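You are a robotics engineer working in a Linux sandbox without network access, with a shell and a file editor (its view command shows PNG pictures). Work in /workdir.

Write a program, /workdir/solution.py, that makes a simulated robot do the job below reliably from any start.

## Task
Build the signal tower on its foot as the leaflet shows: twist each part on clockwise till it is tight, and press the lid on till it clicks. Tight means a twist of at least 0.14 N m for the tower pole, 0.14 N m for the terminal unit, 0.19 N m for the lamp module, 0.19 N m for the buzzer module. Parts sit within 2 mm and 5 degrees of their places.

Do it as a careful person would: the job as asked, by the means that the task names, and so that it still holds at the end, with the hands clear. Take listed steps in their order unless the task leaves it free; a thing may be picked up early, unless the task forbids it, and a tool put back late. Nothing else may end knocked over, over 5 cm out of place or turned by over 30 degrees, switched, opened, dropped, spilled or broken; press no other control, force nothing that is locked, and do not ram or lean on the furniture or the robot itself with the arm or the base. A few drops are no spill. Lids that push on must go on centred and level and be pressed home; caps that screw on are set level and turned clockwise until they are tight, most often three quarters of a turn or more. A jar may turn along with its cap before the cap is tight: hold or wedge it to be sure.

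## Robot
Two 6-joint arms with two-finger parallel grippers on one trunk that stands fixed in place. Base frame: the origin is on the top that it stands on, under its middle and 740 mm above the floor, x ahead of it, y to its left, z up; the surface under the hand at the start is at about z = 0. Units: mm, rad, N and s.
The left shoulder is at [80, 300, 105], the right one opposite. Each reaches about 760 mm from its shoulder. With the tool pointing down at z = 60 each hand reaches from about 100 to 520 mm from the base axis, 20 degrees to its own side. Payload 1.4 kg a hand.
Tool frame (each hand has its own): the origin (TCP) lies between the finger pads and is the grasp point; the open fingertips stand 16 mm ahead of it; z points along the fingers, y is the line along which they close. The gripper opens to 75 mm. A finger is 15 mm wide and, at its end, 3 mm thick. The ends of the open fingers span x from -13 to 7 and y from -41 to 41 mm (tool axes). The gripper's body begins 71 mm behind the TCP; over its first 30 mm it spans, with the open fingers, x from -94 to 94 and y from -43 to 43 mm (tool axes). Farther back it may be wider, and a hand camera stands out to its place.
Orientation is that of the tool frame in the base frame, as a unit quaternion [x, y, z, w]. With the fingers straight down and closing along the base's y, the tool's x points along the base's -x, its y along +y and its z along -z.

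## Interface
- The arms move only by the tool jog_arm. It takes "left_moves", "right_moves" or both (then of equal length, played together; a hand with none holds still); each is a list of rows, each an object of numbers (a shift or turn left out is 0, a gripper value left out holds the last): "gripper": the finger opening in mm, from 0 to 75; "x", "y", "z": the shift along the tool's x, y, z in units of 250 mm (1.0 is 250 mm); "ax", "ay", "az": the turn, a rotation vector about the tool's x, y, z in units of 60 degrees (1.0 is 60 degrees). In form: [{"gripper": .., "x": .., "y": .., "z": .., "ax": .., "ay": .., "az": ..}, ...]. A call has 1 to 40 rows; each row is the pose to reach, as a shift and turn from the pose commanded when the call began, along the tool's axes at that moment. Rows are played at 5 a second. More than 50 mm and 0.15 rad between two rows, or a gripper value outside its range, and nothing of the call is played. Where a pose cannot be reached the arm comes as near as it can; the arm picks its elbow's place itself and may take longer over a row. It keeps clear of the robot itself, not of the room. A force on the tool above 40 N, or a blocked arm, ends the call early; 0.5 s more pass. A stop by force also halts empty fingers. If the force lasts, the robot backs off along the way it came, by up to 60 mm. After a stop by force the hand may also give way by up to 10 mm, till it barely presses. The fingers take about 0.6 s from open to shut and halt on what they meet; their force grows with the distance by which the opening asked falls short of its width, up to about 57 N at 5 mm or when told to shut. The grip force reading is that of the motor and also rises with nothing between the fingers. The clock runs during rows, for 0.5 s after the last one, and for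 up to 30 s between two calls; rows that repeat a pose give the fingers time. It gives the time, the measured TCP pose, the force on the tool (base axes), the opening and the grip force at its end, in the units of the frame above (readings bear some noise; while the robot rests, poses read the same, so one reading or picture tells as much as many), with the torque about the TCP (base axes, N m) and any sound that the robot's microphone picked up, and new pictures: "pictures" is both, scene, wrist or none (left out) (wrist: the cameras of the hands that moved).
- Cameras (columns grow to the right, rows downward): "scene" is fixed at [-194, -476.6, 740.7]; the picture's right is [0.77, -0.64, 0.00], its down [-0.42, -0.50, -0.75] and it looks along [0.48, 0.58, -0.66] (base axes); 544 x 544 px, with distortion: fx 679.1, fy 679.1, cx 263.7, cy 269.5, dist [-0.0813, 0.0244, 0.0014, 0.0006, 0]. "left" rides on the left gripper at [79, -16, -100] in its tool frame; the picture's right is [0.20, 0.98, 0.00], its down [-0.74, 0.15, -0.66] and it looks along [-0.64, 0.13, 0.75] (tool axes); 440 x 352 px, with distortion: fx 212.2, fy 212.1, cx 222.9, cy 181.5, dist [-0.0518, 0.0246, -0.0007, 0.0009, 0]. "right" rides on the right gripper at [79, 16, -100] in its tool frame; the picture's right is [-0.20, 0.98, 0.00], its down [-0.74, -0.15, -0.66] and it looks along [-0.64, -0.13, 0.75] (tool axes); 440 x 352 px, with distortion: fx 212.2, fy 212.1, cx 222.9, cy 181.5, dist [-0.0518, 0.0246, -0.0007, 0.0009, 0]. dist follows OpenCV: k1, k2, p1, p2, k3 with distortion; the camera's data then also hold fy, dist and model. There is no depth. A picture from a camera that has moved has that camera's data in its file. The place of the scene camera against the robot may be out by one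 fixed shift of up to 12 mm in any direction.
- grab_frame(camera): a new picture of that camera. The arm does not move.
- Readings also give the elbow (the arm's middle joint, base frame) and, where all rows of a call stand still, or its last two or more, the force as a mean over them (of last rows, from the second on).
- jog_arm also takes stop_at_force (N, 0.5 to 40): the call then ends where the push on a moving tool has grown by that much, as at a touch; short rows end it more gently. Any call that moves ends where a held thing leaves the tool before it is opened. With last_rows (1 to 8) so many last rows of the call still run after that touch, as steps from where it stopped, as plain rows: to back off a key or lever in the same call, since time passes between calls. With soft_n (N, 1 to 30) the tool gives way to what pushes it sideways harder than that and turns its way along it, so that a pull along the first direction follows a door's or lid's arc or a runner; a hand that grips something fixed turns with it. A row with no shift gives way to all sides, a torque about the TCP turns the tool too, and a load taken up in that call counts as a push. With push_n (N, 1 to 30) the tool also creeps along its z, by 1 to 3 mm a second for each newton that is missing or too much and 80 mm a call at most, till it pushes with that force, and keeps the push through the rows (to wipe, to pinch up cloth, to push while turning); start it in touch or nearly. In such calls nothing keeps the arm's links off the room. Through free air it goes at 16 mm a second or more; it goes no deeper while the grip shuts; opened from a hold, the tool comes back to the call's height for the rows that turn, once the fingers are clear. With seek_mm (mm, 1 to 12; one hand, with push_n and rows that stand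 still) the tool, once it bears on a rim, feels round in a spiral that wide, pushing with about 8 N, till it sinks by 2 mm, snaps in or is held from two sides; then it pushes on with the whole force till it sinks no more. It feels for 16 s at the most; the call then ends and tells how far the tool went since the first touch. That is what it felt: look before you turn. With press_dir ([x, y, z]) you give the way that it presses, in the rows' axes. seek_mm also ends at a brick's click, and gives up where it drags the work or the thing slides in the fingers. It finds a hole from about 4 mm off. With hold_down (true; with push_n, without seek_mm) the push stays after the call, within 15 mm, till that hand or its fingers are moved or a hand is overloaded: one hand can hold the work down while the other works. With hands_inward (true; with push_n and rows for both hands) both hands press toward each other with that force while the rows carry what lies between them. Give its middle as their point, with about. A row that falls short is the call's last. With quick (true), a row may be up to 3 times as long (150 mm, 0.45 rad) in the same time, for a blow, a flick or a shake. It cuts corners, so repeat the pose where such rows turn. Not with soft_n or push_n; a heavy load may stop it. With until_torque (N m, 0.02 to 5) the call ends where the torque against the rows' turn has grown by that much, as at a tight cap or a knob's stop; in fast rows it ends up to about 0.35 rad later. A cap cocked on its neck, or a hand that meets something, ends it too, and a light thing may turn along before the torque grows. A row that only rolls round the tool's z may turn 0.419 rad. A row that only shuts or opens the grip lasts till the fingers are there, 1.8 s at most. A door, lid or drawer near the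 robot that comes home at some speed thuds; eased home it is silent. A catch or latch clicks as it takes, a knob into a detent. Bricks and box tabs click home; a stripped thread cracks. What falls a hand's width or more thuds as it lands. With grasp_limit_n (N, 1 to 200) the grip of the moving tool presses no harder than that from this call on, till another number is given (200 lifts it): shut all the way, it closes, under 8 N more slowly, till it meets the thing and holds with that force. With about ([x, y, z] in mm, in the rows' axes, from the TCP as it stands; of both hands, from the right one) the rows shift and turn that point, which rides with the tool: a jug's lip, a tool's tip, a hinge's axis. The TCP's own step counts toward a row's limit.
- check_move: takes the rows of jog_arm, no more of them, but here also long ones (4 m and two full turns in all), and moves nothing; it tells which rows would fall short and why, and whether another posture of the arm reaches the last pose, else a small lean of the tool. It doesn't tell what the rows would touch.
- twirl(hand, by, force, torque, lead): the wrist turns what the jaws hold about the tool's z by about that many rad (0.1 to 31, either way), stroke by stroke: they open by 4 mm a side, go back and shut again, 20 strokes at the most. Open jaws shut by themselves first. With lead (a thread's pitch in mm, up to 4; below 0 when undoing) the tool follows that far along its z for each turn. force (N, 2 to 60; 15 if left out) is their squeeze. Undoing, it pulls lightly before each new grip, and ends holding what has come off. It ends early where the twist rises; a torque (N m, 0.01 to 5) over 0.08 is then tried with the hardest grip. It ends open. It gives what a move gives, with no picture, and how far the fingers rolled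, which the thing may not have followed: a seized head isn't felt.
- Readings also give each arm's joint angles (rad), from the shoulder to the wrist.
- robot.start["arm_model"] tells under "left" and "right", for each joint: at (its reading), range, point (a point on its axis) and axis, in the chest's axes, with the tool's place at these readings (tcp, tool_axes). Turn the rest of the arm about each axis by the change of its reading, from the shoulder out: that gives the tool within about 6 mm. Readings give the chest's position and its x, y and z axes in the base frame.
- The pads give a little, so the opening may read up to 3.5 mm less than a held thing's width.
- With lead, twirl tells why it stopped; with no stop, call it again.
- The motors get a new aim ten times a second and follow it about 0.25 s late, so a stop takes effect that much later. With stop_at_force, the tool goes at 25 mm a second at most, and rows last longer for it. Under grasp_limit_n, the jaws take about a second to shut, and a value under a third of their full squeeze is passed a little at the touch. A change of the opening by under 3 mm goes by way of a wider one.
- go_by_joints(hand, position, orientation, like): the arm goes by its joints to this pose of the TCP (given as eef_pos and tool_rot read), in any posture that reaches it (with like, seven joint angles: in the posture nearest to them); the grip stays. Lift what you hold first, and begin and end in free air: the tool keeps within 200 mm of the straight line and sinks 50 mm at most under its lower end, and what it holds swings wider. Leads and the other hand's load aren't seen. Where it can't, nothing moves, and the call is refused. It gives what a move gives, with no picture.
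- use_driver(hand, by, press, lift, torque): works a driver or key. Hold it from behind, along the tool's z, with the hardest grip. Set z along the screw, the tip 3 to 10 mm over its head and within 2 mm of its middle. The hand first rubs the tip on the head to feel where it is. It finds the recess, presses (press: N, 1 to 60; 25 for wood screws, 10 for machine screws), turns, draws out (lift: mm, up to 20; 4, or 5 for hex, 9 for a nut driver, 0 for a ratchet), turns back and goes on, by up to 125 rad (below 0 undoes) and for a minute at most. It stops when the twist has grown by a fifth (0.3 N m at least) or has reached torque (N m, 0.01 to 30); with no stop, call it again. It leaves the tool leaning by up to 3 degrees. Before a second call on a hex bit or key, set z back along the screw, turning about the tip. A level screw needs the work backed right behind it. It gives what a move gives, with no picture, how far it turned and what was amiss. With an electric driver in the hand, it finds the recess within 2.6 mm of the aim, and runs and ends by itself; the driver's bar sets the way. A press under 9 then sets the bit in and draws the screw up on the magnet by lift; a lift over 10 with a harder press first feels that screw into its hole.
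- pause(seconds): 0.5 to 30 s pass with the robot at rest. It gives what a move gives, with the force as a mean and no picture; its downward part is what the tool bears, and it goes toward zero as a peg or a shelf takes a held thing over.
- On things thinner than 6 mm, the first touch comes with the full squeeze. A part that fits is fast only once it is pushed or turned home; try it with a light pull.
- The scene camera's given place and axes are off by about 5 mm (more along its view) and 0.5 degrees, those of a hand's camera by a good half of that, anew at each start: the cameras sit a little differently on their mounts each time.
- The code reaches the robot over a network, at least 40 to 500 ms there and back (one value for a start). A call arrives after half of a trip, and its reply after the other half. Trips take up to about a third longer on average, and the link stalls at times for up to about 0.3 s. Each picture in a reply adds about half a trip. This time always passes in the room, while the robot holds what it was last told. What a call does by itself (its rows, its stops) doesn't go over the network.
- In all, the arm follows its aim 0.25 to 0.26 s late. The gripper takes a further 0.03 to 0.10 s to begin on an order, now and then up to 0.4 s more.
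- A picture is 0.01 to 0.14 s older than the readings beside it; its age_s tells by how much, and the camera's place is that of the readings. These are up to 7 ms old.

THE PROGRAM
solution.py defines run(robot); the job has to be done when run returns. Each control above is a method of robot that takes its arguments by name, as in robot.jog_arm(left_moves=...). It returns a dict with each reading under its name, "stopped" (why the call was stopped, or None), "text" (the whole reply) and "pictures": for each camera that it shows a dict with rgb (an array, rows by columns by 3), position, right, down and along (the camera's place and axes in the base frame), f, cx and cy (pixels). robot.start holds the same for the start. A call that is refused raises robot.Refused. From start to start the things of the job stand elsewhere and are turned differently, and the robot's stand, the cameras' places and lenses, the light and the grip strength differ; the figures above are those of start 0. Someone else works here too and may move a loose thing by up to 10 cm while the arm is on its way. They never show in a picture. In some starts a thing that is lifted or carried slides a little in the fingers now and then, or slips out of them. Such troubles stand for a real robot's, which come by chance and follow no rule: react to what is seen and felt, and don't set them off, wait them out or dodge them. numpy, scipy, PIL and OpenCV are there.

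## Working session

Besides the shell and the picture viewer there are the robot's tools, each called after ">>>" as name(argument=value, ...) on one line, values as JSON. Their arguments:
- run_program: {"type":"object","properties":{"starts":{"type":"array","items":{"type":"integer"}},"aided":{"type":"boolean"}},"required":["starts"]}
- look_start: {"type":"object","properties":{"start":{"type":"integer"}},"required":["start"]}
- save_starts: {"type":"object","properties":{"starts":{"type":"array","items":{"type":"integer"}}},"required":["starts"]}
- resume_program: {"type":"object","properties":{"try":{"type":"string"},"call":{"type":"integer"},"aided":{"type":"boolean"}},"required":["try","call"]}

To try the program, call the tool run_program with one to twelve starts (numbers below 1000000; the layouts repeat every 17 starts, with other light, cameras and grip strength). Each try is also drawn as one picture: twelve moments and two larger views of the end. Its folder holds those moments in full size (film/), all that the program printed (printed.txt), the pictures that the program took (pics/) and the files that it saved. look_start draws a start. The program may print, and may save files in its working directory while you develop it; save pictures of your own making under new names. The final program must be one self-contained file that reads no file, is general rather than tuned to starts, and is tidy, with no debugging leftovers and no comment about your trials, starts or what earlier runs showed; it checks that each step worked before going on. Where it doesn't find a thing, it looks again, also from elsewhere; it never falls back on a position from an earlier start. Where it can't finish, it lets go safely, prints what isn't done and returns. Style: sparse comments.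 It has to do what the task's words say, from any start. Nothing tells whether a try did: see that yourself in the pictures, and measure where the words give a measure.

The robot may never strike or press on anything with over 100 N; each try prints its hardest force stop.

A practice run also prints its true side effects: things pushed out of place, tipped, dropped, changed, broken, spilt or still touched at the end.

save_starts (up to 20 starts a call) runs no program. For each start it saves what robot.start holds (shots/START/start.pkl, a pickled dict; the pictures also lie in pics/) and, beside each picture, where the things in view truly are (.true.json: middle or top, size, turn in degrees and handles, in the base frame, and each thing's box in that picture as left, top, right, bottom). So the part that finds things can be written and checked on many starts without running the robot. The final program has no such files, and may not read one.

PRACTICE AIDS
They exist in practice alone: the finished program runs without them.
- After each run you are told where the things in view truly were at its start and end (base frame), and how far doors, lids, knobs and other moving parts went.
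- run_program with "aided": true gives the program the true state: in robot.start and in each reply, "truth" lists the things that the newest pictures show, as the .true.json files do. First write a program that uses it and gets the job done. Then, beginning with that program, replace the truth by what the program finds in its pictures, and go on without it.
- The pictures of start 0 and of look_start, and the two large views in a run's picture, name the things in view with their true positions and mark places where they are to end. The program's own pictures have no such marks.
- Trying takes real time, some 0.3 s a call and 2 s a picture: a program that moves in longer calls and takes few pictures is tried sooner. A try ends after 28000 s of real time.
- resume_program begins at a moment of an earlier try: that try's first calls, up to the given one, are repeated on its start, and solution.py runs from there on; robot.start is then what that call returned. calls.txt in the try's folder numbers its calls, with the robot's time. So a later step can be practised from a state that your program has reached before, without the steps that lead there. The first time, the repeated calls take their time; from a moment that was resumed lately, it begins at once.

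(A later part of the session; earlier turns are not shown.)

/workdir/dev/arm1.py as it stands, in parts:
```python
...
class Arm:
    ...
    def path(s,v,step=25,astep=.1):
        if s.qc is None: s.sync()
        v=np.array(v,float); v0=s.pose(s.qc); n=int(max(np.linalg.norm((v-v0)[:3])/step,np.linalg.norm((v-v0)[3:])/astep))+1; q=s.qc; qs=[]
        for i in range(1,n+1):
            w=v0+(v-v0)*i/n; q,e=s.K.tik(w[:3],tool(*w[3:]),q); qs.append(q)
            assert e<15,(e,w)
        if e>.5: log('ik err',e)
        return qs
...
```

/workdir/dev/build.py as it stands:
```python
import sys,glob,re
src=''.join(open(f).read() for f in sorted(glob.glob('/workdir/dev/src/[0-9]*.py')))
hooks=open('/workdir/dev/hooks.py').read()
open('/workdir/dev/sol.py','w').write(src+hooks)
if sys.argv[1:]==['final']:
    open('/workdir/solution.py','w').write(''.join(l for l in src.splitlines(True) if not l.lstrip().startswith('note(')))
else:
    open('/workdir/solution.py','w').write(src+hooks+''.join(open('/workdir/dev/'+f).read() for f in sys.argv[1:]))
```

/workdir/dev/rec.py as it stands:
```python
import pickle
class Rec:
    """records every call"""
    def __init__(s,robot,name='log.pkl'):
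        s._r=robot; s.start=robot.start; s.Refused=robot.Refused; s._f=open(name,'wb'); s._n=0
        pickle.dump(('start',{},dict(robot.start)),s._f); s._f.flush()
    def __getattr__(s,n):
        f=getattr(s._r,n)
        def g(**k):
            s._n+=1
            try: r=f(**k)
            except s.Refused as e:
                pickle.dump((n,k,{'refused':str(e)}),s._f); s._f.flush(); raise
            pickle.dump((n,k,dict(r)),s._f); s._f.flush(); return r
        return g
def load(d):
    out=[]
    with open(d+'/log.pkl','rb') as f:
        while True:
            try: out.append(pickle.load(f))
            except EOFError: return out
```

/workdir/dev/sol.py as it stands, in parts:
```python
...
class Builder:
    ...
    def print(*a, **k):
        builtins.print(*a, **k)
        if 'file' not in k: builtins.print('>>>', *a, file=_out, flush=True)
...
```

>>> run_program(starts=[2,3,4,5], aided=true)

```text
start 2: the program ran to its end; ended at 939 s after 452 calls; force stops 0; side effects: tw buzzer is still touched; picture: runs/028_start2/film.png
truly, at the start (base frame, mm): tower pole middle [363.0, -34.0, 30.0], turned 38.0 degrees; terminal unit middle [386.0, 69.0, 21.0], turned -154.0 degrees; lamp module middle [386.0, -150.0, 21.0], turned 62.0 degrees; lamp module middle [399.0, 399.0, 21.0], turned 96.0 degrees; lamp module middle [197.0, 101.0, 21.0], turned 58.0 degrees; buzzer module middle [322.0, 296.0, 21.0], turned -48.0 degrees; tower lid middle [245.0, 14.0, 8.0], turned -13.0 degrees; small maze ring middle [456.0, -311.0, 9.0], turned -30.0 degrees; leaflet middle [573.0, 220.0, 133.0], turned -89.0 degrees; brass nut middle [445.0, -450.0, 8.0], turned -90.0 degrees; clear cover middle [295.0, -430.0, 22.0], turned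 -70.0 degrees; cover rest middle [295.0, -430.0, 6.0], turned -90.0 degrees; ring binder middle [530.0, 620.0, 159.0], turned -90.0 degrees; leaflet middle [591.0, -680.0, 133.0], turned -90.0 degrees
truly, at the end (base frame, mm): tower pole middle [300.0, 120.0, 44.0], turned 162.0 degrees; terminal unit middle [300.0, 120.0, 85.0], turned 20.0 degrees; lamp module middle [300.0, 120.0, 122.0], turned 66.0 degrees; lamp module middle [300.0, 120.0, 158.0], turned 9.0 degrees; lamp module middle [300.0, 120.0, 194.0], turned 21.0 degrees; buzzer module middle [390.0, -119.0, 79.0], turned 80.0 degrees; tower lid middle [245.0, 14.0, 8.0], turned -13.0 degrees; clear cover middle [295.0, -430.0, 22.0], turned -70.0 degrees; cover rest middle [295.0, -430.0, 6.0], turned -90.0 degrees; small maze ring middle [456.0, -311.0, 9.0], turned -30.0 degrees; brass nut middle [445.0, -450.0, 8.0], turned -90.0 degrees; leaflet middle [573.0, 220.0, 133.0], turned -89.0 degrees
red lamp: the arm fell short
buzzer: it has been moved
buzzer: it has been moved
buzzer: it is not on the tower
buzzer: it has been moved
buzzer: it does not go on
buzzer: the arm fell short
buzzer: the arm fell short
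Done: 5

start 3: the program ran to its end; ended at 736 s after 351 calls; force stops 0; side effects: none; picture: runs/028_start3/film.png
truly, at the start (base frame, mm): tower pole middle [191.0, -192.0, 30.0], turned 122.0 degrees; terminal unit middle [184.0, 54.0, 21.0], turned 99.0 degrees; lamp module middle [255.0, -115.0, 21.0], turned 100.0 degrees; lamp module middle [295.0, 291.0, 21.0], turned 135.0 degrees; lamp module middle [120.0, -72.0, 21.0], turned -46.0 degrees; buzzer module middle [372.0, 84.0, 21.0], turned -136.0 degrees; tower lid middle [256.0, 144.0, 8.0], turned -108.0 degrees; small maze ring middle [456.0, -411.0, 9.0], turned -30.0 degrees; ring binder middle [530.0, 520.0, 159.0], turned -90.0 degrees; clear cover middle [295.0, -530.0, 22.0], turned -70.0 degrees; cover rest middle [295.0, -530.0, 6.0], turned -90.0 degrees; brass nut middle [445.0, -550.0, 8.0], turned -90.0 degrees; leaflet middle [537.0, -30.0, 133.0], turned -95.0 degrees
truly, at the end (base frame, mm): tower pole middle [300.0, 20.0, 44.0], turned -79.0 degrees; terminal unit middle [300.0, 20.0, 85.0], turned -139.0 degrees; lamp module middle [300.0, 20.0, 122.0], turned 74.0 degrees; lamp module middle [300.0, 20.0, 158.0], turned 52.0 degrees; lamp module middle [300.0, 20.0, 194.0], turned -34.0 degrees; buzzer module middle [300.0, 20.0, 230.0], turned -142.0 degrees; tower lid middle [300.0, 20.0, 254.0], turned -122.0 degrees; clear cover middle [295.0, -530.0, 22.0], turned -70.0 degrees; cover rest middle [295.0, -530.0, 6.0], turned -90.0 degrees; small maze ring middle [456.0, -411.0, 9.0], turned -30.0 degrees; brass nut middle [445.0, -550.0, 8.0], turned -90.0 degrees; ring binder middle [530.0, 520.0, 159.0], turned -90.0 degrees
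Done: 7

start 4: the program ran to its end; ended at 987 s after 430 calls; force stops 0; side effects: none; picture: runs/028_start4/film.png
truly, at the start (base frame, mm): tower pole middle [364.0, 139.0, 30.0], turned 175.0 degrees; terminal unit middle [191.0, 201.0, 21.0], turned -37.0 degrees; lamp module middle [254.0, -162.0, 21.0], turned 96.0 degrees; lamp module middle [402.0, 421.0, 21.0], turned -147.0 degrees; lamp module middle [152.0, 42.0, 21.0], turned 82.0 degrees; buzzer module middle [313.0, 279.0, 21.0], turned -17.0 degrees; tower lid middle [319.0, -10.0, 8.0], turned 120.0 degrees; small maze ring middle [456.0, -311.0, 9.0], turned -30.0 degrees; brass nut middle [445.0, -450.0, 8.0], turned -90.0 degrees; clear cover middle [295.0, -430.0, 22.0], turned -70.0 degrees; cover rest middle [295.0, -430.0, 6.0], turned -90.0 degrees; leaflet middle [516.0, 113.0, 133.0], turned -87.0 degrees; ring binder middle [530.0, 620.0, 159.0], turned -90.0 degrees; leaflet middle [591.0, -680.0, 133.0], turned -90.0 degrees
truly, at the end (base frame, mm): tower pole middle [300.0, 120.0, 44.0], turned -126.0 degrees; terminal unit middle [298.0, 125.0, 94.0], turned -108.0 degrees; lamp module middle [254.0, -162.0, 21.0], turned 96.0 degrees; lamp module middle [402.0, 421.0, 21.0], turned -147.0 degrees; lamp module middle [152.0, 42.0, 21.0], turned 82.0 degrees; buzzer module middle [313.0, 279.0, 21.0], turned -17.0 degrees; tower lid middle [319.0, -10.0, 8.0], turned 120.0 degrees; clear cover middle [295.0, -430.0, 22.0], turned -70.0 degrees; cover rest middle [295.0, -430.0, 6.0], turned -90.0 degrees; leaflet middle [516.0, 113.0, 133.0], turned -87.0 degrees; brass nut middle [445.0, -450.0, 8.0], turned -90.0 degrees
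terminal unit: stopped in row 4 (left hand): the held thing left the tool; the commanded pose is now the measured one
terminal unit: it does not go on
terminal unit: it does not go on
terminal unit: it has been moved
terminal unit: it does not get tight
terminal unit: the tower is not to be seen
terminal unit: the arm fell short
Done: 1

start 5: the program ran to its end; ended at 780 s after 348 calls; force stops 0; side effects: none; picture: runs/028_start5/film.png
truly, at the start (base frame, mm): tower pole middle [181.0, -69.0, 30.0], turned -115.0 degrees; terminal unit middle [221.0, 58.0, 21.0], turned -106.0 degrees; lamp module middle [303.0, -70.0, 21.0], turned 169.0 degrees; lamp module middle [190.0, 284.0, 21.0], turned -102.0 degrees; lamp module middle [350.0, 34.0, 21.0], turned 43.0 degrees; buzzer module middle [299.0, 300.0, 21.0], turned -63.0 degrees; tower lid middle [426.0, 221.0, 8.0], turned -38.0 degrees; small maze ring middle [456.0, -261.0, 9.0], turned -30.0 degrees; brass nut middle [445.0, -400.0, 8.0], turned -90.0 degrees; clear cover middle [295.0, -380.0, 22.0], turned -70.0 degrees; cover rest middle [295.0, -380.0, 6.0], turned -90.0 degrees; leaflet middle [587.0, 303.0, 133.0], turned -90.0 degrees; leaflet middle [591.0, -630.0, 133.0], turned -90.0 degrees; ring binder middle [530.0, 670.0, 159.0], turned -90.0 degrees
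truly, at the end (base frame, mm): lamp module middle [300.0, 170.0, 158.0], turned 153.0 degrees; lamp module middle [300.0, 170.0, 194.0], turned 22.0 degrees; buzzer module middle [300.0, 170.0, 230.0], turned -149.0 degrees; tower lid middle [300.0, 170.0, 254.0], turned -54.0 degrees; clear cover middle [295.0, -380.0, 22.0], turned -70.0 degrees; cover rest middle [295.0, -380.0, 6.0], turned -90.0 degrees; brass nut middle [445.0, -400.0, 8.0], turned -90.0 degrees; small maze ring middle [456.0, -261.0, 9.0], turned -30.0 degrees; leaflet middle [587.0, 303.0, 133.0], turned -90.0 degrees
Done: 7
```

```bash
cd /workdir && grep -vE "search|route|known|tower 0" runs/028_start2/notes.txt | cut -c1-170 | awk '/plan red lamp/{f=1} f' | head -120
```

```text
[278] plan red lamp 1.4 left [ 0.84  0.26 -0.84] [ 1.13  0.37 -1.61] None
[280] locate red lamp 0.7 [-0.8 -1.7  0.2]
>>> red lamp: the arm fell short
[285] plan red lamp 1.8 right [0.7  0.43 0.86] [1.29 1.78 0.4 ] None
[288] locate red lamp 0.6 [0.6 0.7 0.5]
[290] locate red lamp 0.6 [ 0.3 -0.5  0.9]
[296] follow red lamp [0.67 0.61] [-0.6 -0.7  0.5] [-0.1  0.5  0.5] [-0.3 -0.1 -0. ] 48.4
[299] follow red lamp [0.65 0.6 ] [ 0.4 -1.9  0.5] [-0.4 -0.1  0.1] [ 0.3 -0.2  0. ] 48.4
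[299] follow red lamp [0.64 0.6 ] [ 0.6 -2.8  0.5] [ 0.1  0.1 -0.2] [ 0.1 -0.1  0. ] 48.4
[299] offset [-4.1 -1.6 40.9] [0.4 0.6] | true [296.0, 119.0, 234.0] yaw 110.0 tilt 1
[303] follow red lamp [0.63 0.59] [ 0.5 -2.5  0.5] [ 0.1  0.1 -0. ] [-0.2  0.   0. ] 48.4
[303] follow red lamp [0.63 0.59] [ 0.6 -2.5  0.5] [ 0.1 -0.  -0.1] [-0.1 -0.  -0. ] 48.4
[303] offset [-0.3  0.5 23.7] [ 0.  -0.4] | true [300.0, 121.0, 217.0] yaw 111.0 tilt 0
[311] follow red lamp [0.64 0.58] [ 0.2 -0.9  0.5] [-0.  0.  0.] [ 0.1 -0.1  0. ] 48.4
[311] offset [ 0.4 -0.6 12.7] [-0.  0.] | true [301.0, 119.0, 206.0] yaw 111.0 tilt 1
[313] follow red lamp [0.62 0.56] [-0.2  0.9 -0.4] [ 0.   0.1 -0.2] [-0.1 -0.1 -0. ] 48.4
[313] offset [-0.1 -0.   2.8] [-0.3 -0.3] | true [300.0, 119.0, 196.0] yaw 111.0 tilt 0
[315] stroke False T 0.13 F [-2.3, -6.7, -3.1] 1.15 48.7 | true [300.0, 120.0, 195.0] yaw 45.0 tilt 0
[316] stroke False T 0.23 F [-1.0, -7.7, -3.3] 1.35 48.7 | true [300.0, 120.0, 194.0] yaw 34.0 tilt 0
[324] stroke False T 1.01 F [3.4, -6.1, 0.3] 2.65 46.5 | true [299.0, 120.0, 194.0] yaw 20.0 tilt 0
[327] on tower red lamp 0.74 [0.9 0.3 0.2] | true [300.0, 120.0, 194.0] yaw 21.0 tilt 0
[328] plan buzzer 1.5 left [0.84 0.25 0.06] [ 1.25  0.25 -1.49] None
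[332] locate buzzer 0.36 [ 0.8 -1.7  0.7]
[334] locate buzzer 0.32 [8.2 7.4 0.4]
>>> buzzer: it has been moved
[337] plan buzzer 1.8 left [0.7  0.22 0.06] [ 1.2   0.13 -1.37] None
[339] locate buzzer 0.48 [-9.4 -7.9 -0.4]
>>> buzzer: it has been moved
[341] plan buzzer 1.7 left [0.7  0.29 0.06] [ 1.2   0.13 -1.37] None
[343] locate buzzer 0.48 [ 0.5  1.1 -0.2]
[345] locate buzzer 0.3 [2.6 4.9 0.3]
[350] follow buzzer [0.22 0.31] [14.   0.9  6.9] [14.2  0.7  6.2] [ 2.  -0.4 -0. ] 48.7
[353] follow buzzer [0.31 0.3 ] [  4.1   0.5 -16.2] [ 0.7  0.3 -0.3] [ 0.7  0.6 -0. ] 48.7
[353] follow buzzer [0.3  0.31] [  4.9   0.5 -16.1] [  4.9   0.3 -16. ] [-0.2  1.4 -0. ] 48.7
[353] offset [ 4.6  0.7 25. ] [0.9 1.9] | true [284.0, 119.0, 265.0] yaw -43.0 tilt 2
[356] follow buzzer [0.33 0.28] [-1.3 -0.4 -0.8] [ 0.  -0.  -0.5] [-0.2  0.6 -0. ] 48.7
[356] follow buzzer [0.33 0.3 ] [-1.9 -0.6  0.4] [ 0.2  0.1 -0. ] [-0.1  0.5 -0. ] 48.7
[356] offset [-0.5 -0.9 18.7] [0.2 0.9] | true [278.0, 116.0, 259.0] yaw -43.0 tilt 3
[359] follow buzzer [0.38 0.33] [-2.5 -0.8  0.2] [0.  0.2 0.1] [-0.1  0.8 -0. ] 48.7
[359] offset [ 0.2  0.6 10.5] [-0.1  0.8] | true [279.0, 117.0, 250.0] yaw -43.0 tilt 4
[361] follow buzzer [0.33 0.28] [-0.4 -0.7 -0. ] [ 0.2 -0.1 -0.1] [ 0.2  0.6 -0. ] 48.7
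[361] offset [-1.9 -1.3 -1.3] [0.9 0.6] | true [277.0, 115.0, 239.0] yaw -43.0 tilt 4
>>> buzzer: it is not on the tower
[373] plan buzzer 3.4 left [ 0.84  0.53 -0.04] [ 1.25  0.25 -1.49] None
[375] locate buzzer 0.34 [ 3.5 -0.1 -0. ]
[377] locate buzzer 0.29 [ 6.9  4.4 -0.2]
>>> buzzer: it has been moved
[380] plan buzzer 2.9 left [0.84 0.71 0.16] [ 1.25  0.25 -1.49] None
[382] locate buzzer 0.35 [ 0.1 -3.4 -0.4]
[384] locate buzzer 0.41 [ 5.   0.7 -0.2]
[388] follow buzzer [0.21 0.31] [-2.5 -0.4  3.1] [-1.8  0.8  2.4] [ 0.7  1.  -0. ] 46.2
[391] follow buzzer [0.4  0.31] [ 5.9  1.5 -6.7] [-0.   0.1 -0.2] [ 0.3  0.6 -0. ] 46.2
[391] follow buzzer [0.41 0.33] [ 5.1  1.2 -6.6] [-0.  -0.  -0.2] [ 0.4  0.4 -0. ] 46.2
[391] offset [ 0.1 -2.2 38.5] [1.1 0.8] | true [285.0, 113.0, 267.0] yaw -108.0 tilt 179
[394] follow buzzer [0.42 0.3 ] [ 5.2  1.1 -6.6] [-0.2 -0.1 -0.2] [ 0.6  0.2 -0. ] 46.2
[394] follow buzzer [0.43 0.31] [ 5.1  1.1 -6.7] [-0.1 -0.  -0.3] [ 0.6  0.3 -0. ] 46.2
[394] offset [-0.2 -1.2 21.1] [1.5 0.9] | true [284.0, 114.0, 250.0] yaw -108.0 tilt 178
[398] follow buzzer [0.39 0.29] [ 7.1  1.7 -6.2] [ 0.1  0.  -0.1] [ 0.3  0.4 -0. ] 46.2
[398] offset [ 0.6  0.7 11.9] [0.  0.4] | true [286.0, 116.0, 240.0] yaw -108.0 tilt 176
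[400] follow buzzer [0.4  0.31] [ 8.5  1.8 -5.9] [-0.2 -0.  -0.1] [ 0.2  0.2 -0. ] 46.2
[400] offset [-0.2  0.3  7.6] [-0.6  1.2] | true [285.0, 116.0, 236.0] yaw -108.0 tilt 176
[407] follow buzzer [0.4  0.27] [ 9.   2.1 -6. ] [-0.  -0.1  0. ] [ 0.2 -0.1 -0. ] 46.2
[407] offset [-0.9 -1.2 10.8] [ 0.3 -0.2] | true [284.0, 114.0, 239.0] yaw -108.0 tilt 176
[410] follow buzzer [0.4 0.3] [ 9.6  2.2 -5.9] [-0.  0. -0.] [ 0.1  0.1 -0. ] 46.2
[410] offset [ 0.1 -0.3 11.1] [0.3 0.2] | true [285.0, 115.0, 240.0] yaw -108.0 tilt 176
[412] follow buzzer [0.4  0.29] [ 9.2  2.  -5.8] [ 0.1  0.1 -0.1] [ 0.1  0.1 -0. ] 46.2
[412] offset [1.  0.6 7.3] [-0.8  1.4] | true [285.0, 116.0, 236.0] yaw -108.0 tilt 176
[420] follow buzzer [0.38 0.27] [ 9.   2.1 -6. ] [-0.  -0.  -0.1] [ 0.2 -0.  -0. ] 46.2
[420] offset [ 1.4 -0.8 10.8] [ 0.3 -0.2] | true [286.0, 114.0, 240.0] yaw -108.0 tilt 176
[422] follow buzzer [0.41 0.34] [16.6  3.8 -3.1] [ 0.   0.1 -0. ] [ 0.1 -0.   0. ] 46.2
[422] offset [ 0.8 -1.1  7.7] [-0.7  1.1] | true [286.0, 114.0, 236.0] yaw -108.0 tilt 175
[426] follow buzzer [0.42 0.31] [ 5.7  1.3 -6.3] [-0.1 -0.1 -0. ] [0.1 0.1 0. ] 46.2
[426] offset [-1.5 -0.8 10.6] [ 0.2 -0.1] | true [284.0, 115.0, 239.0] yaw -108.0 tilt 175
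[428] follow buzzer [0.37 0.29] [ 9.1  1.9 -5.7] [ 0.2  0.2 -0.1] [ 0.2  0.1 -0. ] 46.2
[428] offset [-1.1  0.4  7.3] [-0.7  1.6] | true [284.0, 116.0, 236.0] yaw -108.0 tilt 175
[433] follow buzzer [0.4  0.31] [2.8 0.2 0.8] [-0.1 -0.2  0. ] [ 0.2 -0.1 -0. ] 46.2
[433] offset [ 0.3 -0.3 11. ] [ 0.3 -0.2] | true [285.0, 115.0, 240.0] yaw -108.0 tilt 175
[435] follow buzzer [0.39 0.28] [ 9.7  2.3 -6.1] [-0. -0. -0.] [ 0.1  0.  -0. ] 46.2
[435] offset [-0.3  1.2 12.3] [ 0.2 -0.2] | true [285.0, 117.0, 241.0] yaw -108.0 tilt 175
[437] follow buzzer [0.4  0.32] [ 8.3  1.7 -5.7] [-0.1 -0.   0. ] [-0.1 -0.  -0. ] 46.2
[437] offset [-0.2  2.2  7.6] [-1.   1.4] | true [285.0, 118.0, 236.0] yaw -108.0 tilt 175
[445] follow buzzer [0.39 0.33] [ 1.5 -0.1  0.2] [0.1 0.1 0. ] [ 0. -0.  0.] 46.2
[445] offset [ 0.2 -2.6 12. ] [-0.   0.2] | true [285.0, 113.0, 241.0] yaw -108.0 tilt 175
[447] follow buzzer [0.41 0.35] [-0.4 -0.5  0.3] [-0.1 -0.   0. ] [-0. -0.  0.] 46.2
[447] offset [ 0.6 -3.1  7.8] [-1.2  1.5] | true [286.0, 113.0, 236.0] yaw -108.0 tilt 175
>>> buzzer: it does not go on
>>> buzzer: the arm fell short
>>> buzzer: the arm fell short
>>> Done: 5
```

View /workdir/runs/028_start2/film.png

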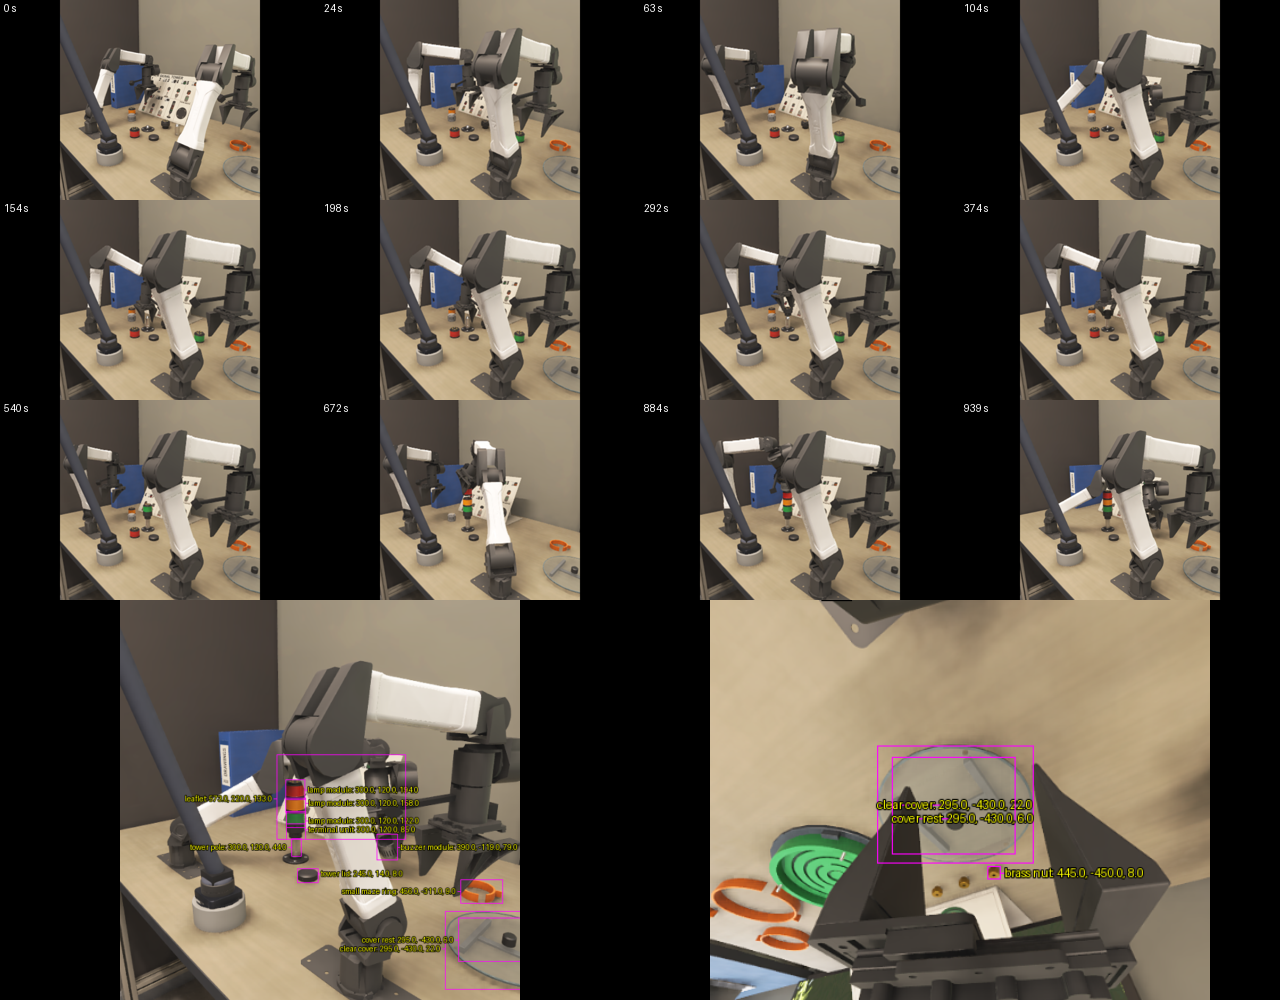

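```bash
cd /workdir && cat dev/fits.py; rm -f dev/v.png; python3 dev/fits.py runs/028_start2 look 332 334 339 345 350 353
```

```text
import sys,glob,pickle; sys.path.insert(0,'/workdir/dev')
import sol; from sol import *; from mont import mont
def fits(pat,kind=None):
    for d in sorted(glob.glob('/workdir/runs/'+pat+'/fits.pkl')):
      with open(d,'rb') as f:
        while True:
            try: k,n,name,pd,T,known,tr,TT=pickle.load(f)
            except EOFError: break
            if kind and k!=kind: continue
            p=Picture.__new__(Picture); p.__dict__=pd; a=Arm.__new__(Arm); a.__dict__=pd['arm']; p.arm=a; p.image=p.lens['rgb'].astype(np.float32)
            yield dict(kind=k,n=n,name=name,p=p,known={n:Thing(*t) for n,t in known.items()},truth=tr,TT=TT,run=d.split('/')[-2],**{n:t and Thing(*t) for n,t in T.items()})
def draw(p,things,sc=2,crop=None,cols=((0,255,255),(255,0,255),(255,255,0))):
    im=cv2.resize(p.lens['rgb'][:,:,::-1],None,fx=sc,fy=sc,interpolation=cv2.INTER_CUBIC)
    for t,c in zip(things,list(cols)+[(0,255,0)]*10):
        if t is None: continue
        for u in p.project(p.edges(t)[0]): cv2.circle(im,tuple(((u+.5)*sc-.5).round().astype(int)),1 if sc>2 else 0,c,-1)
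    if crop: im=im[int(crop[0]*sc):int(crop[1]*sc),int(crop[2]*sc):int(crop[3]*sc)]
    return im[::-1,::-1].copy()
if __name__=='__main__':
    want=list(map(int,sys.argv[3:])); F=[f for f in fits(sys.argv[1],sys.argv[2]) if f['n'] in want]
    if sys.argv[2]=='follow': mont([draw(f['p'],[f['after'],None,f['known']['foot']],2.2,(20,260,130,310)) for f in F],4,'/workdir/dev/v.png',1,[f['n'] for f in F])
    else: mont([draw(f['p'],list(f['known'].values()),1.25) for f in F],3,'/workdir/dev/v.png',1,[f['n'] for f in F])Traceback (most recent call last):
  File "/workdir/dev/fits.py", line 22, in <module>
    else: mont([draw(f['p'],list(f['known'].values()),1.25) for f in F],3,'/workdir/dev/v.png',1,[f['n'] for f in F])
          ~~~~^^^^^^^^^^^^^^^^^^^^^^^^^^^^^^^^^^^^^^^^^^^^^^^^^^^^^^^^^^^^^^^^^^^^^^^^^^^^^^^^^^^^^^^^^^^^^^^^^^^^^^^
  File "/workdir/dev/mont.py", line 3, in mont
    h=max(i.shape[0] for i in ims); w=max(i.shape[1] for i in ims)
ValueError: max() iterable argument is empty
```

```bash
cd /workdir && grep -vE "search|route|known|tower 0" runs/028_start4/notes.txt | cut -c1-150 | awk '/plan terminal/{f=1} f' | head -60
```

```text
[134] plan terminal unit 3.7 left [0.28 0.13 0.06] [ 3.59  1.06 -2.24] None
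[136] locate terminal unit 0.67 [ 0.1 -0.6  1.3]
[138] locate terminal unit 0.68 [ 0.5 -0.9 -0.2]
[144] follow terminal unit [0.72 0.66] [-0.5  0.   0. ] [-0.4 -0.2  0. ] [-0.  0. -0.] 48.8
>>> terminal unit: stopped in row 4 (left hand): the held thing left the tool; the commanded pose is now the measured one
[152] plan terminal unit 7.5 left [0.   0.51 0.66] [ 6.69 -1.22 -2.72] None
[154] locate terminal unit 0.53 [ 0.4 -1.1  0.3]
[156] locate terminal unit 0.49 [-0.3 -2.1 -0.3]
[161] follow terminal unit [0.52 0.44] [ 2.3  1.7 -1.5] [ 0.  -0.6  0.1] [ 0.  -0.6 -0. ] 48.7
[164] follow terminal unit [0.59 0.53] [ 1.1 -2.7 -1.6] [-0.2 -0.   0.3] [-0.2  0.1 -0. ] 48.7
[164] follow terminal unit [0.59 0.57] [ 1.5 -3.6 -2.5] [0.1 0.  0.5] [-0.2  0.1 -0. ] 48.7
[164] offset [-0.8 -1.3 43.8] [-0.5  0.4] | true [302.0, 115.0, 129.0] yaw -32.0 tilt 179
[166] follow terminal unit [0.56 0.5 ] [ 1.1 -2.7 -1.6] [0.  0.3 0.4] [-0.2  0.  -0. ] 48.7
[166] follow terminal unit [0.57 0.46] [ 0.5 -1.   1.2] [-0.   0.3  0.7] [-0.3  0.1 -0. ] 48.7
[166] offset [ 0.7 -0.6 28.7] [-0.5  0.4] | true [303.0, 115.0, 113.0] yaw -33.0 tilt 179
[171] follow terminal unit [0.54 0.47] [ 1.1 -2.6 -2.6] [-0.   0.1  0.1] [ 0.1  0.1 -0. ] 48.7
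[171] offset [-0.1 -0.5 15.1] [0.2 0.1] | true [302.0, 115.0, 100.0] yaw -33.0 tilt 179
[173] follow terminal unit [0.59 0.48] [ 0.8 -1.8 -2.6] [-0.1  0.2  0.2] [-0.1 -0.1  0. ] 48.7
[173] offset [-0.1 -0.   9.1] [-0.2  0.1] | true [302.0, 115.0, 94.0] yaw -33.0 tilt 179
[176] follow terminal unit [0.53 0.48] [ 1.1 -2.6 -3.6] [ 0.1 -0.1 -0.2] [-0.  -0.3 -0. ] 48.7
[176] offset [ 0.8 -0.5 16.1] [-0.  -0.4] | true [303.0, 115.0, 101.0] yaw -33.0 tilt 179
[178] follow terminal unit [0.56 0.46] [ 2.7 -7.1 -5.5] [0.  0.2 0.1] [-0.1 -0.2 -0. ] 48.7
[178] offset [0.1 0.4 9. ] [-0.3 -0.2] | true [302.0, 115.0, 94.0] yaw -33.0 tilt 179
[184] follow terminal unit [0.57 0.48] [ 2.1 -5.3 -2.7] [-0.1 -0.1  0.4] [-0.3  0.2 -0. ] 48.7
[184] offset [ 1.8 -1.3 16.4] [-0.1  0.3] | true [304.0, 114.0, 100.0] yaw -33.0 tilt 179
[188] follow terminal unit [0.57 0.44] [ 1.5 -3.5 -1.8] [ 0.1  0.1 -0. ] [-0. -0.  0.] 48.7
[188] offset [ 0.7  0.  16.1] [ 0.4 -0.2] | true [303.0, 115.0, 100.0] yaw -33.0 tilt 178
[190] follow terminal unit [0.52 0.45] [ 1.9 -4.5 -2.7] [-0.2  0.   0.3] [-0.1  0.2 -0. ] 48.7
[190] offset [ 2.1 -1.   9.6] [-0.8  0.7] | true [304.0, 114.0, 94.0] yaw -33.0 tilt 179
[196] follow terminal unit [0.54 0.48] [ 1.8 -4.4 -3.6] [ 0.  -0.   0.1] [-0.2 -0.  -0. ] 48.7
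[196] offset [-0.5 -0.3 16. ] [-0.2 -0.1] | true [302.0, 115.0, 100.0] yaw -33.0 tilt 178
[198] follow terminal unit [0.58 0.47] [ 1.  -1.8 -0.8] [-0.   0.1  0.2] [-0.3 -0.2 -0. ] 48.7
[198] offset [-1.2  0.7 10.2] [-0.7  0. ] | true [301.0, 116.0, 94.0] yaw -33.0 tilt 178
[206] follow terminal unit [0.56 0.47] [  5.5 -15.  -10.3] [-0.   0.1  0.2] [-0.2  0.  -0. ] 48.7
[206] offset [ 1.3  0.7 15.7] [-0.3  0.4] | true [304.0, 115.0, 99.0] yaw -33.0 tilt 178
[208] follow terminal unit [0.55 0.46] [ 1.2 -2.6 -5.5] [-0.1  0.1  0.5] [-0.2  0.2 -0. ] 48.7
[208] offset [ 0.7  0.8 16.6] [-0.3  0.1] | true [303.0, 116.0, 99.0] yaw -33.0 tilt 178
[210] follow terminal unit [0.53 0.48] [ 2.2 -5.3 -4.7] [0.1 0.3 0.4] [-0.   0.1 -0. ] 48.7
[210] offset [-0.3  2.  11.2] [-0.6  0.4] | true [302.0, 116.0, 94.0] yaw -33.0 tilt 178
[213] follow terminal unit [0.53 0.48] [ 1.3 -2.6 -1.9] [-0.1  0.1  0.6] [-0.4  0.2  0. ] 48.7
[213] offset [ 0.7 -2.8 16.5] [-0.2 -0. ] | true [303.0, 112.0, 98.0] yaw -33.0 tilt 177
[221] follow terminal unit [0.56 0.48] [ 2.5 -6.1 -6.6] [0.  0.4 0.2] [ 0.2 -0.   0. ] 48.7
[221] offset [-0.1 -1.2 15.8] [-0.1 -0. ] | true [302.0, 112.0, 97.0] yaw -33.0 tilt 177
[223] follow terminal unit [0.55 0.48] [ 1.6 -3.6 -6.5] [-0.   0.2  0.1] [ 0.1 -0.   0. ] 48.7
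[223] offset [ 2.1 -2.8 12. ] [-0.7  0.4] | true [304.0, 111.0, 94.0] yaw -33.0 tilt 178
>>> terminal unit: it does not go on
[226] follow terminal unit [0.53 0.49] [ 2.5 -5.  -7.5] [-0.1 -0.2 -0.2] [-0.1 -0.3 -0. ] 48.7
[233] plan terminal unit 4.2 left [ 0.42  0.03 -1.14] [ 4.02  0.88 -1.46] None
[235] locate terminal unit 0.47 [ 2.6 -5.8 -0.2]
[237] locate terminal unit 0.42 [ 0.3 -3.4 -1.1]
[241] follow terminal unit [0.53 0.47] [ 0.3 -0.8 -0.2] [-0.2  0.2  0. ] [ 0.2  0.3 -0. ] 48.7
[244] follow terminal unit [0.51 0.5 ] [-2.7 -3.4  2.6] [-0.1 -0.  -0. ] [ 0.3 -0.1 -0. ] 48.6
[244] follow terminal unit [0.52 0.49] [-0.5 -0.6  1.6] [-0.2 -0.2  0.2] [ 0. -0. -0.] 48.6
[244] offset [-0.3  2.  40.3] [ 0.5 -0.4] | true [300.0, 122.0, 125.0] yaw 87.0 tilt 179
[246] follow terminal unit [0.47 0.47] [  1.2   1.3 -11.1] [ 0.2  0.2 -0.1] [-0.3  0.2 -0. ] 48.6
[246] follow terminal unit [0.48 0.45] [  0.6   0.6 -10.2] [0.2 0.2 0. ] [-0.3  0.1 -0. ] 48.6
[246] offset [ 1.5 -0.1 25. ] [-0.6  0.5] | true [301.0, 120.0, 110.0] yaw 87.0 tilt 180
[248] follow terminal unit [0.5  0.46] [-0.5 -0.7 -9.3] [ 0.2  0.1 -0. ] [ 0.1 -0.2  0. ] 48.6
[248] offset [ 0.9  0.5 15.3] [-0.1  0. ] | true [301.0, 120.0, 101.0] yaw 87.0 tilt 179
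[250] follow terminal unit [0.47 0.44] [-0.5 -0.7 -9.3] [ 0.1  0.1 -0. ] [ 0.1 -0.1  0. ] 48.6
```

```bash
cd /workdir && cat > dev/lg.py <<'E'
import sys,glob; sys.path.insert(0,'/workdir/dev')
from rec import load
import numpy as np
L=load(glob.glob('/workdir/runs/'+sys.argv[1])[0]); a,b=int(sys.argv[2]),int(sys.argv[3]); key=sys.argv[4] if len(sys.argv)>4 else None
for i in range(a,min(b+1,len(L))):
    n,k,r=L[i]
    side='left' if 'left_moves' in k or k.get('hand')=='left' else 'right'
    rows=k.get(side+'_moves',[])
    if 'refused' in r: print(i,n,r); continue
    T=[(t['centre'],t['tilt']) for t in r.get('truth',[]) if key and key in t['name']]
    print(i,n[:3],side[0],len(rows),'t',r['time_s'],r[side+'_eef_pos'],'gap',r[side+'_finger_gap'],'F',np.round(r[side+'_force']).tolist(),r.get('heard') or '',(r['stopped'] or '')[:60],T)
    if 'out of reach' in r['text']: print('    ',[l for l in r['text'].splitlines() if 'reach' in l], np.round(r[side+'_joint angles'],2))
E
python3 dev/lg.py 028_start4 140 154 terminal; python3 dev/lg.py 028_start2 279 284 xx;  python3 dev/lg.py 028_start2 448 452 xx; rm -f dev/v.png; python3 dev/fits.py 028_start2 look 332 334 339 345 350 353
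```

```text
140 jog l 2 t 327.6 [187.4, 204.1, 26.2] gap 71.5 F [0.0, 0.0, 3.0]   [([191.0, 201.0, 21.0], 0)]
141 jog l 2 t 328.8 [185.9, 204.3, 26.2] gap 71.5 F [2.0, -1.0, 1.0]   [([191.0, 201.0, 21.0], 0)]
142 jog l 3 t 331.8 [185.6, 204.2, 26.7] gap 49.4 F [3.0, -1.0, 2.0]   [([191.0, 201.0, 21.0], 0)]
143 jog l 3 t 333.2 [185.6, 204.2, 26.7] gap 48.8 F [2.0, -0.0, 4.0]   [([191.0, 201.0, 21.0], 0)]
144 jog l 1 t 334.2 [185.6, 204.2, 26.7] gap 48.8 F [2.0, 0.0, 3.0]   [([191.0, 201.0, 21.0], 0)]
145 jog l 4 t 336.9 [187.0, 204.9, 82.7] gap 0.0 F [-1.0, -1.0, 0.0]  stopped in row 4 (left hand): the held thing left the tool;  [([177.0, 280.0, 21.0], 180)]
146 go_ l 0 t 337.9 [187.0, 204.9, 82.7] gap 0.0 F [-1.0, 0.0, 0.0]   [([177.0, 280.0, 21.0], 180)]
147 jog l 1 t 338.9 [187.0, 204.9, 82.7] gap 0.0 F [-0.0, -1.0, 1.0]   [([177.0, 280.0, 21.0], 180)]
148 jog l 3 t 340.8 [187.0, 204.8, 82.7] gap 71.2 F [-0.0, 1.0, -1.0]   [([177.0, 280.0, 21.0], 180)]
149 jog l 24 t 346.6 [171.1, 213.7, 119.7] gap 75.0 F [1.0, -2.0, 2.0]   [([177.0, 280.0, 21.0], 180)]
150 jog l 1 t 347.7 [170.4, 214.0, 119.5] gap 75.0 F [2.0, -2.0, 2.0]   [([177.0, 280.0, 21.0], 180)]
151 jog l 19 t 352.4 [183.5, 133.9, 136.1] gap 75.0 F [-2.0, 3.0, -3.0]   [([177.0, 280.0, 21.0], 180)]
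152 jog l 1 t 353.5 [183.3, 133.9, 136.6] gap 75.0 F [-2.0, 2.0, -3.0]   [([177.0, 280.0, 21.0], 180)]
153 jog l 14 t 359.9 [173.8, 276.3, 85.4] gap 72.0 F [2.0, -1.0, 1.0]   [([177.0, 280.0, 21.0], 180)]
154 jog l 1 t 360.9 [173.6, 276.4, 85.4] gap 72.0 F [4.0, -2.0, 1.0]   [([177.0, 280.0, 21.0], 180)]
279 jog l 25 t 622.8 [194.8, 105.0, 74.7] gap 71.7 F [1.0, 0.0, 2.0]   []
280 jog l 1 t 623.7 [195.3, 105.5, 74.6] gap 71.7 F [1.0, 1.0, 2.0]   []
281 jog l 4 t 625.0 [192.8, 104.5, 64.2] gap 71.7 F [1.0, 1.0, 1.0]   []
     ["left hand out of reach, approached as far as the arm can: row 2 (row 2: the arm would meet the robot's body; short by 16.0 mm and 0.0 rad)"] [ 1.03 -0.73  0.    2.7   0.36  1.69  0.1 ]
282 go_ l 0 t 625.9 [193.6, 103.5, 65.3] gap 71.7 F [-1.0, 1.0, -0.0]   []
283 jog l 1 t 626.8 [193.6, 103.5, 65.4] gap 71.7 F [-0.0, 1.0, -1.0]   []
284 jog l 3 t 628.1 [193.6, 103.5, 65.4] gap 71.7 F [-0.0, 1.0, -0.0]   []
448 jog l 4 t 924.4 [303.5, 118.7, 273.7] gap 46.2 F [-0.0, 3.0, -4.0]   []
449 jog l 40 t 934.1 [301.7, -105.2, 255.5] gap 46.2 F [-4.0, 4.0, -6.0]   []
450 jog l 17 t 936.6 [371.5, -139.6, 68.8] gap 46.2 F [-7.0, 5.0, -3.0]   []
     ['left hand out of reach, approached as far as the arm can: row 9 (row 9: joint 4, 6 at its end (1 is at the shoulder); short by 10.0 mm and 0.035 rad)'] [ 0.84  1.04  0.    0.52  1.48  0.98 -2.03]
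451 go_ l 0 t 937.6 [369.4, -139.0, 67.8] gap 46.2 F [3.0, -2.0, 0.0]   []
452 jog l 4 t 938.9 [375.9, -126.8, 73.7] gap 46.2 F [-4.0, 4.0, -2.0]   []
     ['left hand out of reach, approached as far as the arm can: row 2 (row 2: joint 4, 6 at its end (1 is at the shoulder); short by 8.0 mm and 0.0 rad)'] [ 0.82  1.04  0.    0.51  1.53  0.98 -2.05]
```

View /workdir/dev/v.png

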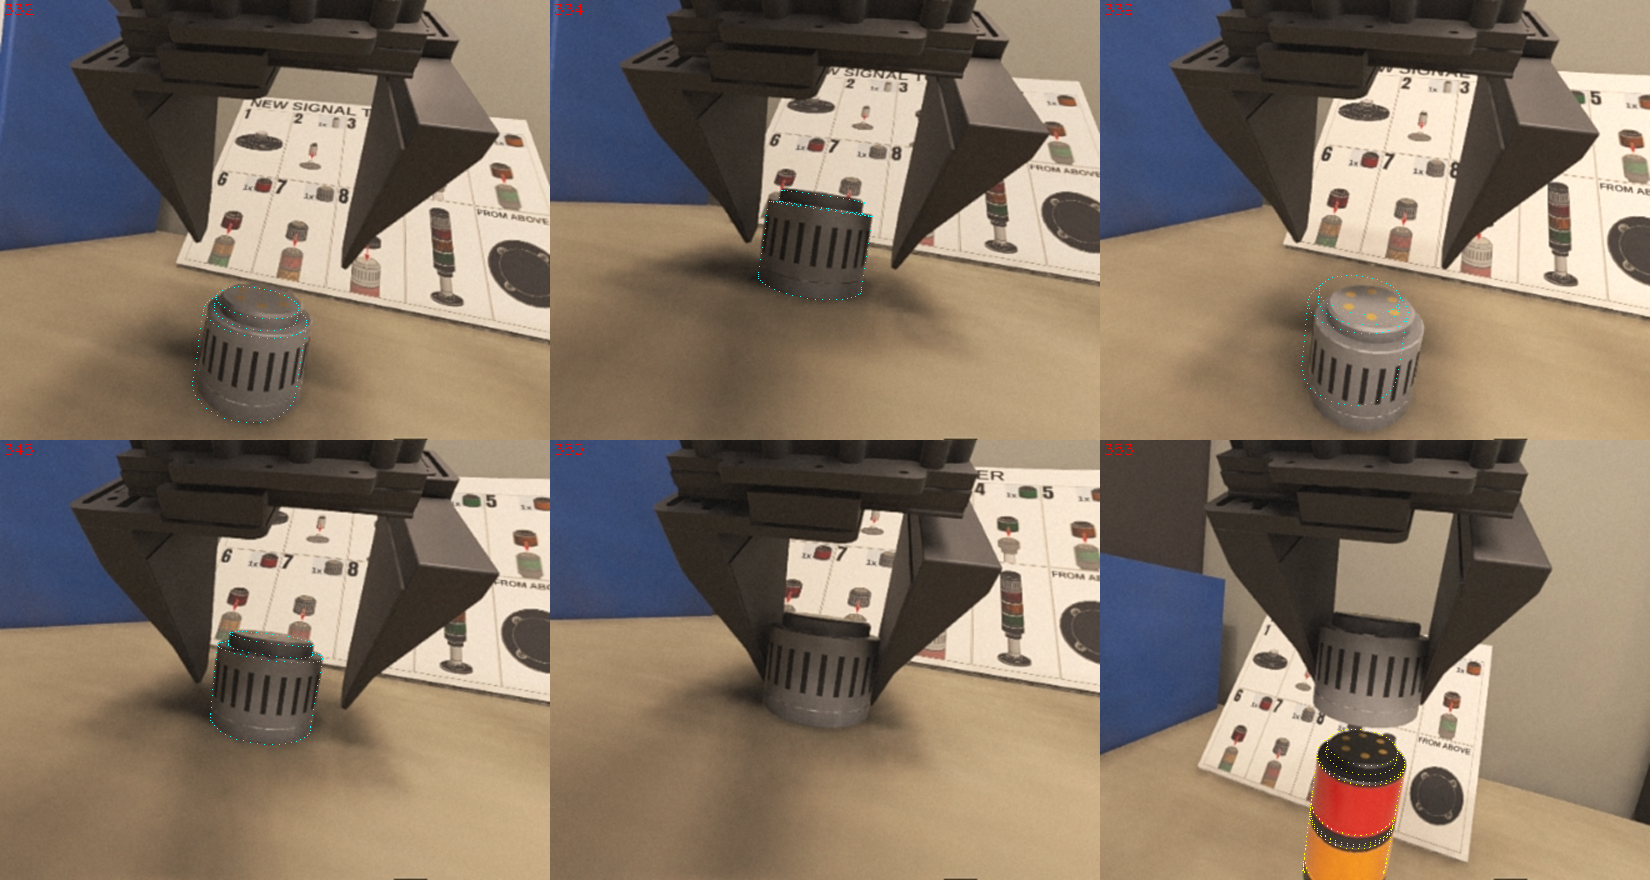

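```bash
cd /workdir && sed -n '138,147p' runs/028_start4/calls.txt | cut -c1-200; cat > solution.py <<'E'
import numpy as np
def run(robot):
    def show(r):
        print(r['time_s'], r['left_eef_pos'], r['left_finger_gap'], r['left_grip_force'], r['stopped'], r.get('heard'), [(t['centre'], t['tilt']) for t in r['truth'] if 'terminal' in t['name']])
    show(robot.jog_arm(left_moves=[{'gripper':0}]*3, grasp_limit_n=12))
    show(robot.jog_arm(left_moves=[{'gripper':46}]*3, grasp_limit_n=200))
    show(robot.jog_arm(left_moves=[{}], pictures='wrist'))
    show(robot.jog_arm(left_moves=[{'z':-z/250*.96,'x':-z/250*.28} for z in (15,35,55,55)], pictures='wrist'))
    for i in range(3):
        show(robot.jog_arm(left_moves=[{'z':-z/250*.96,'x':-z/250*.28} for z in (5,10,10,10)], pictures='wrist'))
E
```

```text
138 324.9 s jog_arm
139 326.3 s jog_arm
140 327.6 s jog_arm
141 328.8 s jog_arm
142 331.8 s jog_arm
143 333.2 s jog_arm
144 334.2 s jog_arm
145 336.9 s jog_arm
146 337.9 s go_by_joints
147 338.9 s jog_arm
```

>>> resume_program(try="028_start4", call=141, aided=true)

```text
start 4: the program ran to its end; ended at 343 s after 7 calls; force stops 0; side effects: none; picture: runs/029_start4/film.png
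truly, at the start (base frame, mm): tower pole middle [364.0, 139.0, 30.0], turned 175.0 degrees; terminal unit middle [191.0, 201.0, 21.0], turned -37.0 degrees; lamp module middle [254.0, -162.0, 21.0], turned 96.0 degrees; lamp module middle [402.0, 421.0, 21.0], turned -147.0 degrees; lamp module middle [152.0, 42.0, 21.0], turned 82.0 degrees; buzzer module middle [313.0, 279.0, 21.0], turned -17.0 degrees; tower lid middle [319.0, -10.0, 8.0], turned 120.0 degrees; small maze ring middle [456.0, -311.0, 9.0], turned -30.0 degrees; brass nut middle [445.0, -450.0, 8.0], turned -90.0 degrees; clear cover middle [295.0, -430.0, 22.0], turned -70.0 degrees; cover rest middle [295.0, -430.0, 6.0], turned -90.0 degrees; leaflet middle [516.0, 113.0, 133.0], turned -87.0 degrees; ring binder middle [530.0, 620.0, 159.0], turned -90.0 degrees; leaflet middle [591.0, -680.0, 133.0], turned -90.0 degrees
truly, at the end (base frame, mm): tower pole middle [300.0, 120.0, 44.0], turned -126.0 degrees; terminal unit middle [168.0, 275.0, 21.0], turned 82.0 degrees; lamp module middle [254.0, -162.0, 21.0], turned 96.0 degrees; lamp module middle [402.0, 421.0, 21.0], turned -147.0 degrees; lamp module middle [152.0, 42.0, 21.0], turned 82.0 degrees; buzzer module middle [313.0, 279.0, 21.0], turned -17.0 degrees; tower lid middle [319.0, -10.0, 8.0], turned 120.0 degrees; clear cover middle [295.0, -430.0, 22.0], turned -70.0 degrees; cover rest middle [295.0, -430.0, 6.0], turned -90.0 degrees; brass nut middle [445.0, -450.0, 8.0], turned -90.0 degrees; leaflet middle [516.0, 113.0, 133.0], turned -87.0 degrees
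331.6 [185.7, 204.2, 26.7] 49.4 9.4 None None [([191.0, 201.0, 21.0], 0)]
333.2 [185.7, 204.2, 26.7] 49.2 18.8 None None [([191.0, 201.0, 21.0], 0)]
334.2 [185.7, 204.2, 26.7] 49.2 19.5 None None [([191.0, 201.0, 21.0], 0)]
336.9 [182.7, 208.2, 73.1] 46.1 0.2 stopped in row 4 (left hand): the held thing left the tool; the commanded pose is now the measured one None [([168.0, 275.0, 21.0], 180)]
338.7 [180.6, 210.2, 77.9] 46.1 0.2 None None [([168.0, 275.0, 21.0], 180)]
340.4 [182.4, 208.8, 89.0] 46.1 0.0 None None [([168.0, 275.0, 21.0], 180)]
342.2 [183.7, 208.9, 100.3] 46.1 0.1 None None [([168.0, 275.0, 21.0], 180)]
```

```bash
cd /workdir && ls runs | tail -4 && ls runs/029_start4 runs/029_start4/film && python3 dev/build.py && wc -l solution.py
```

```text
028_start3
028_start4
028_start5
029_start4
runs/029_start4:
calls.txt
film
film.png
pics
printed.txt
solution.py

runs/029_start4/film:
00_0s.png
01_19s.png
02_40s.png
03_60s.png
04_98s.png
05_118s.png
06_143s.png
07_170s.png
08_207s.png
09_254s.png
10_302s.png
11_343s.png
1156 solution.py
```

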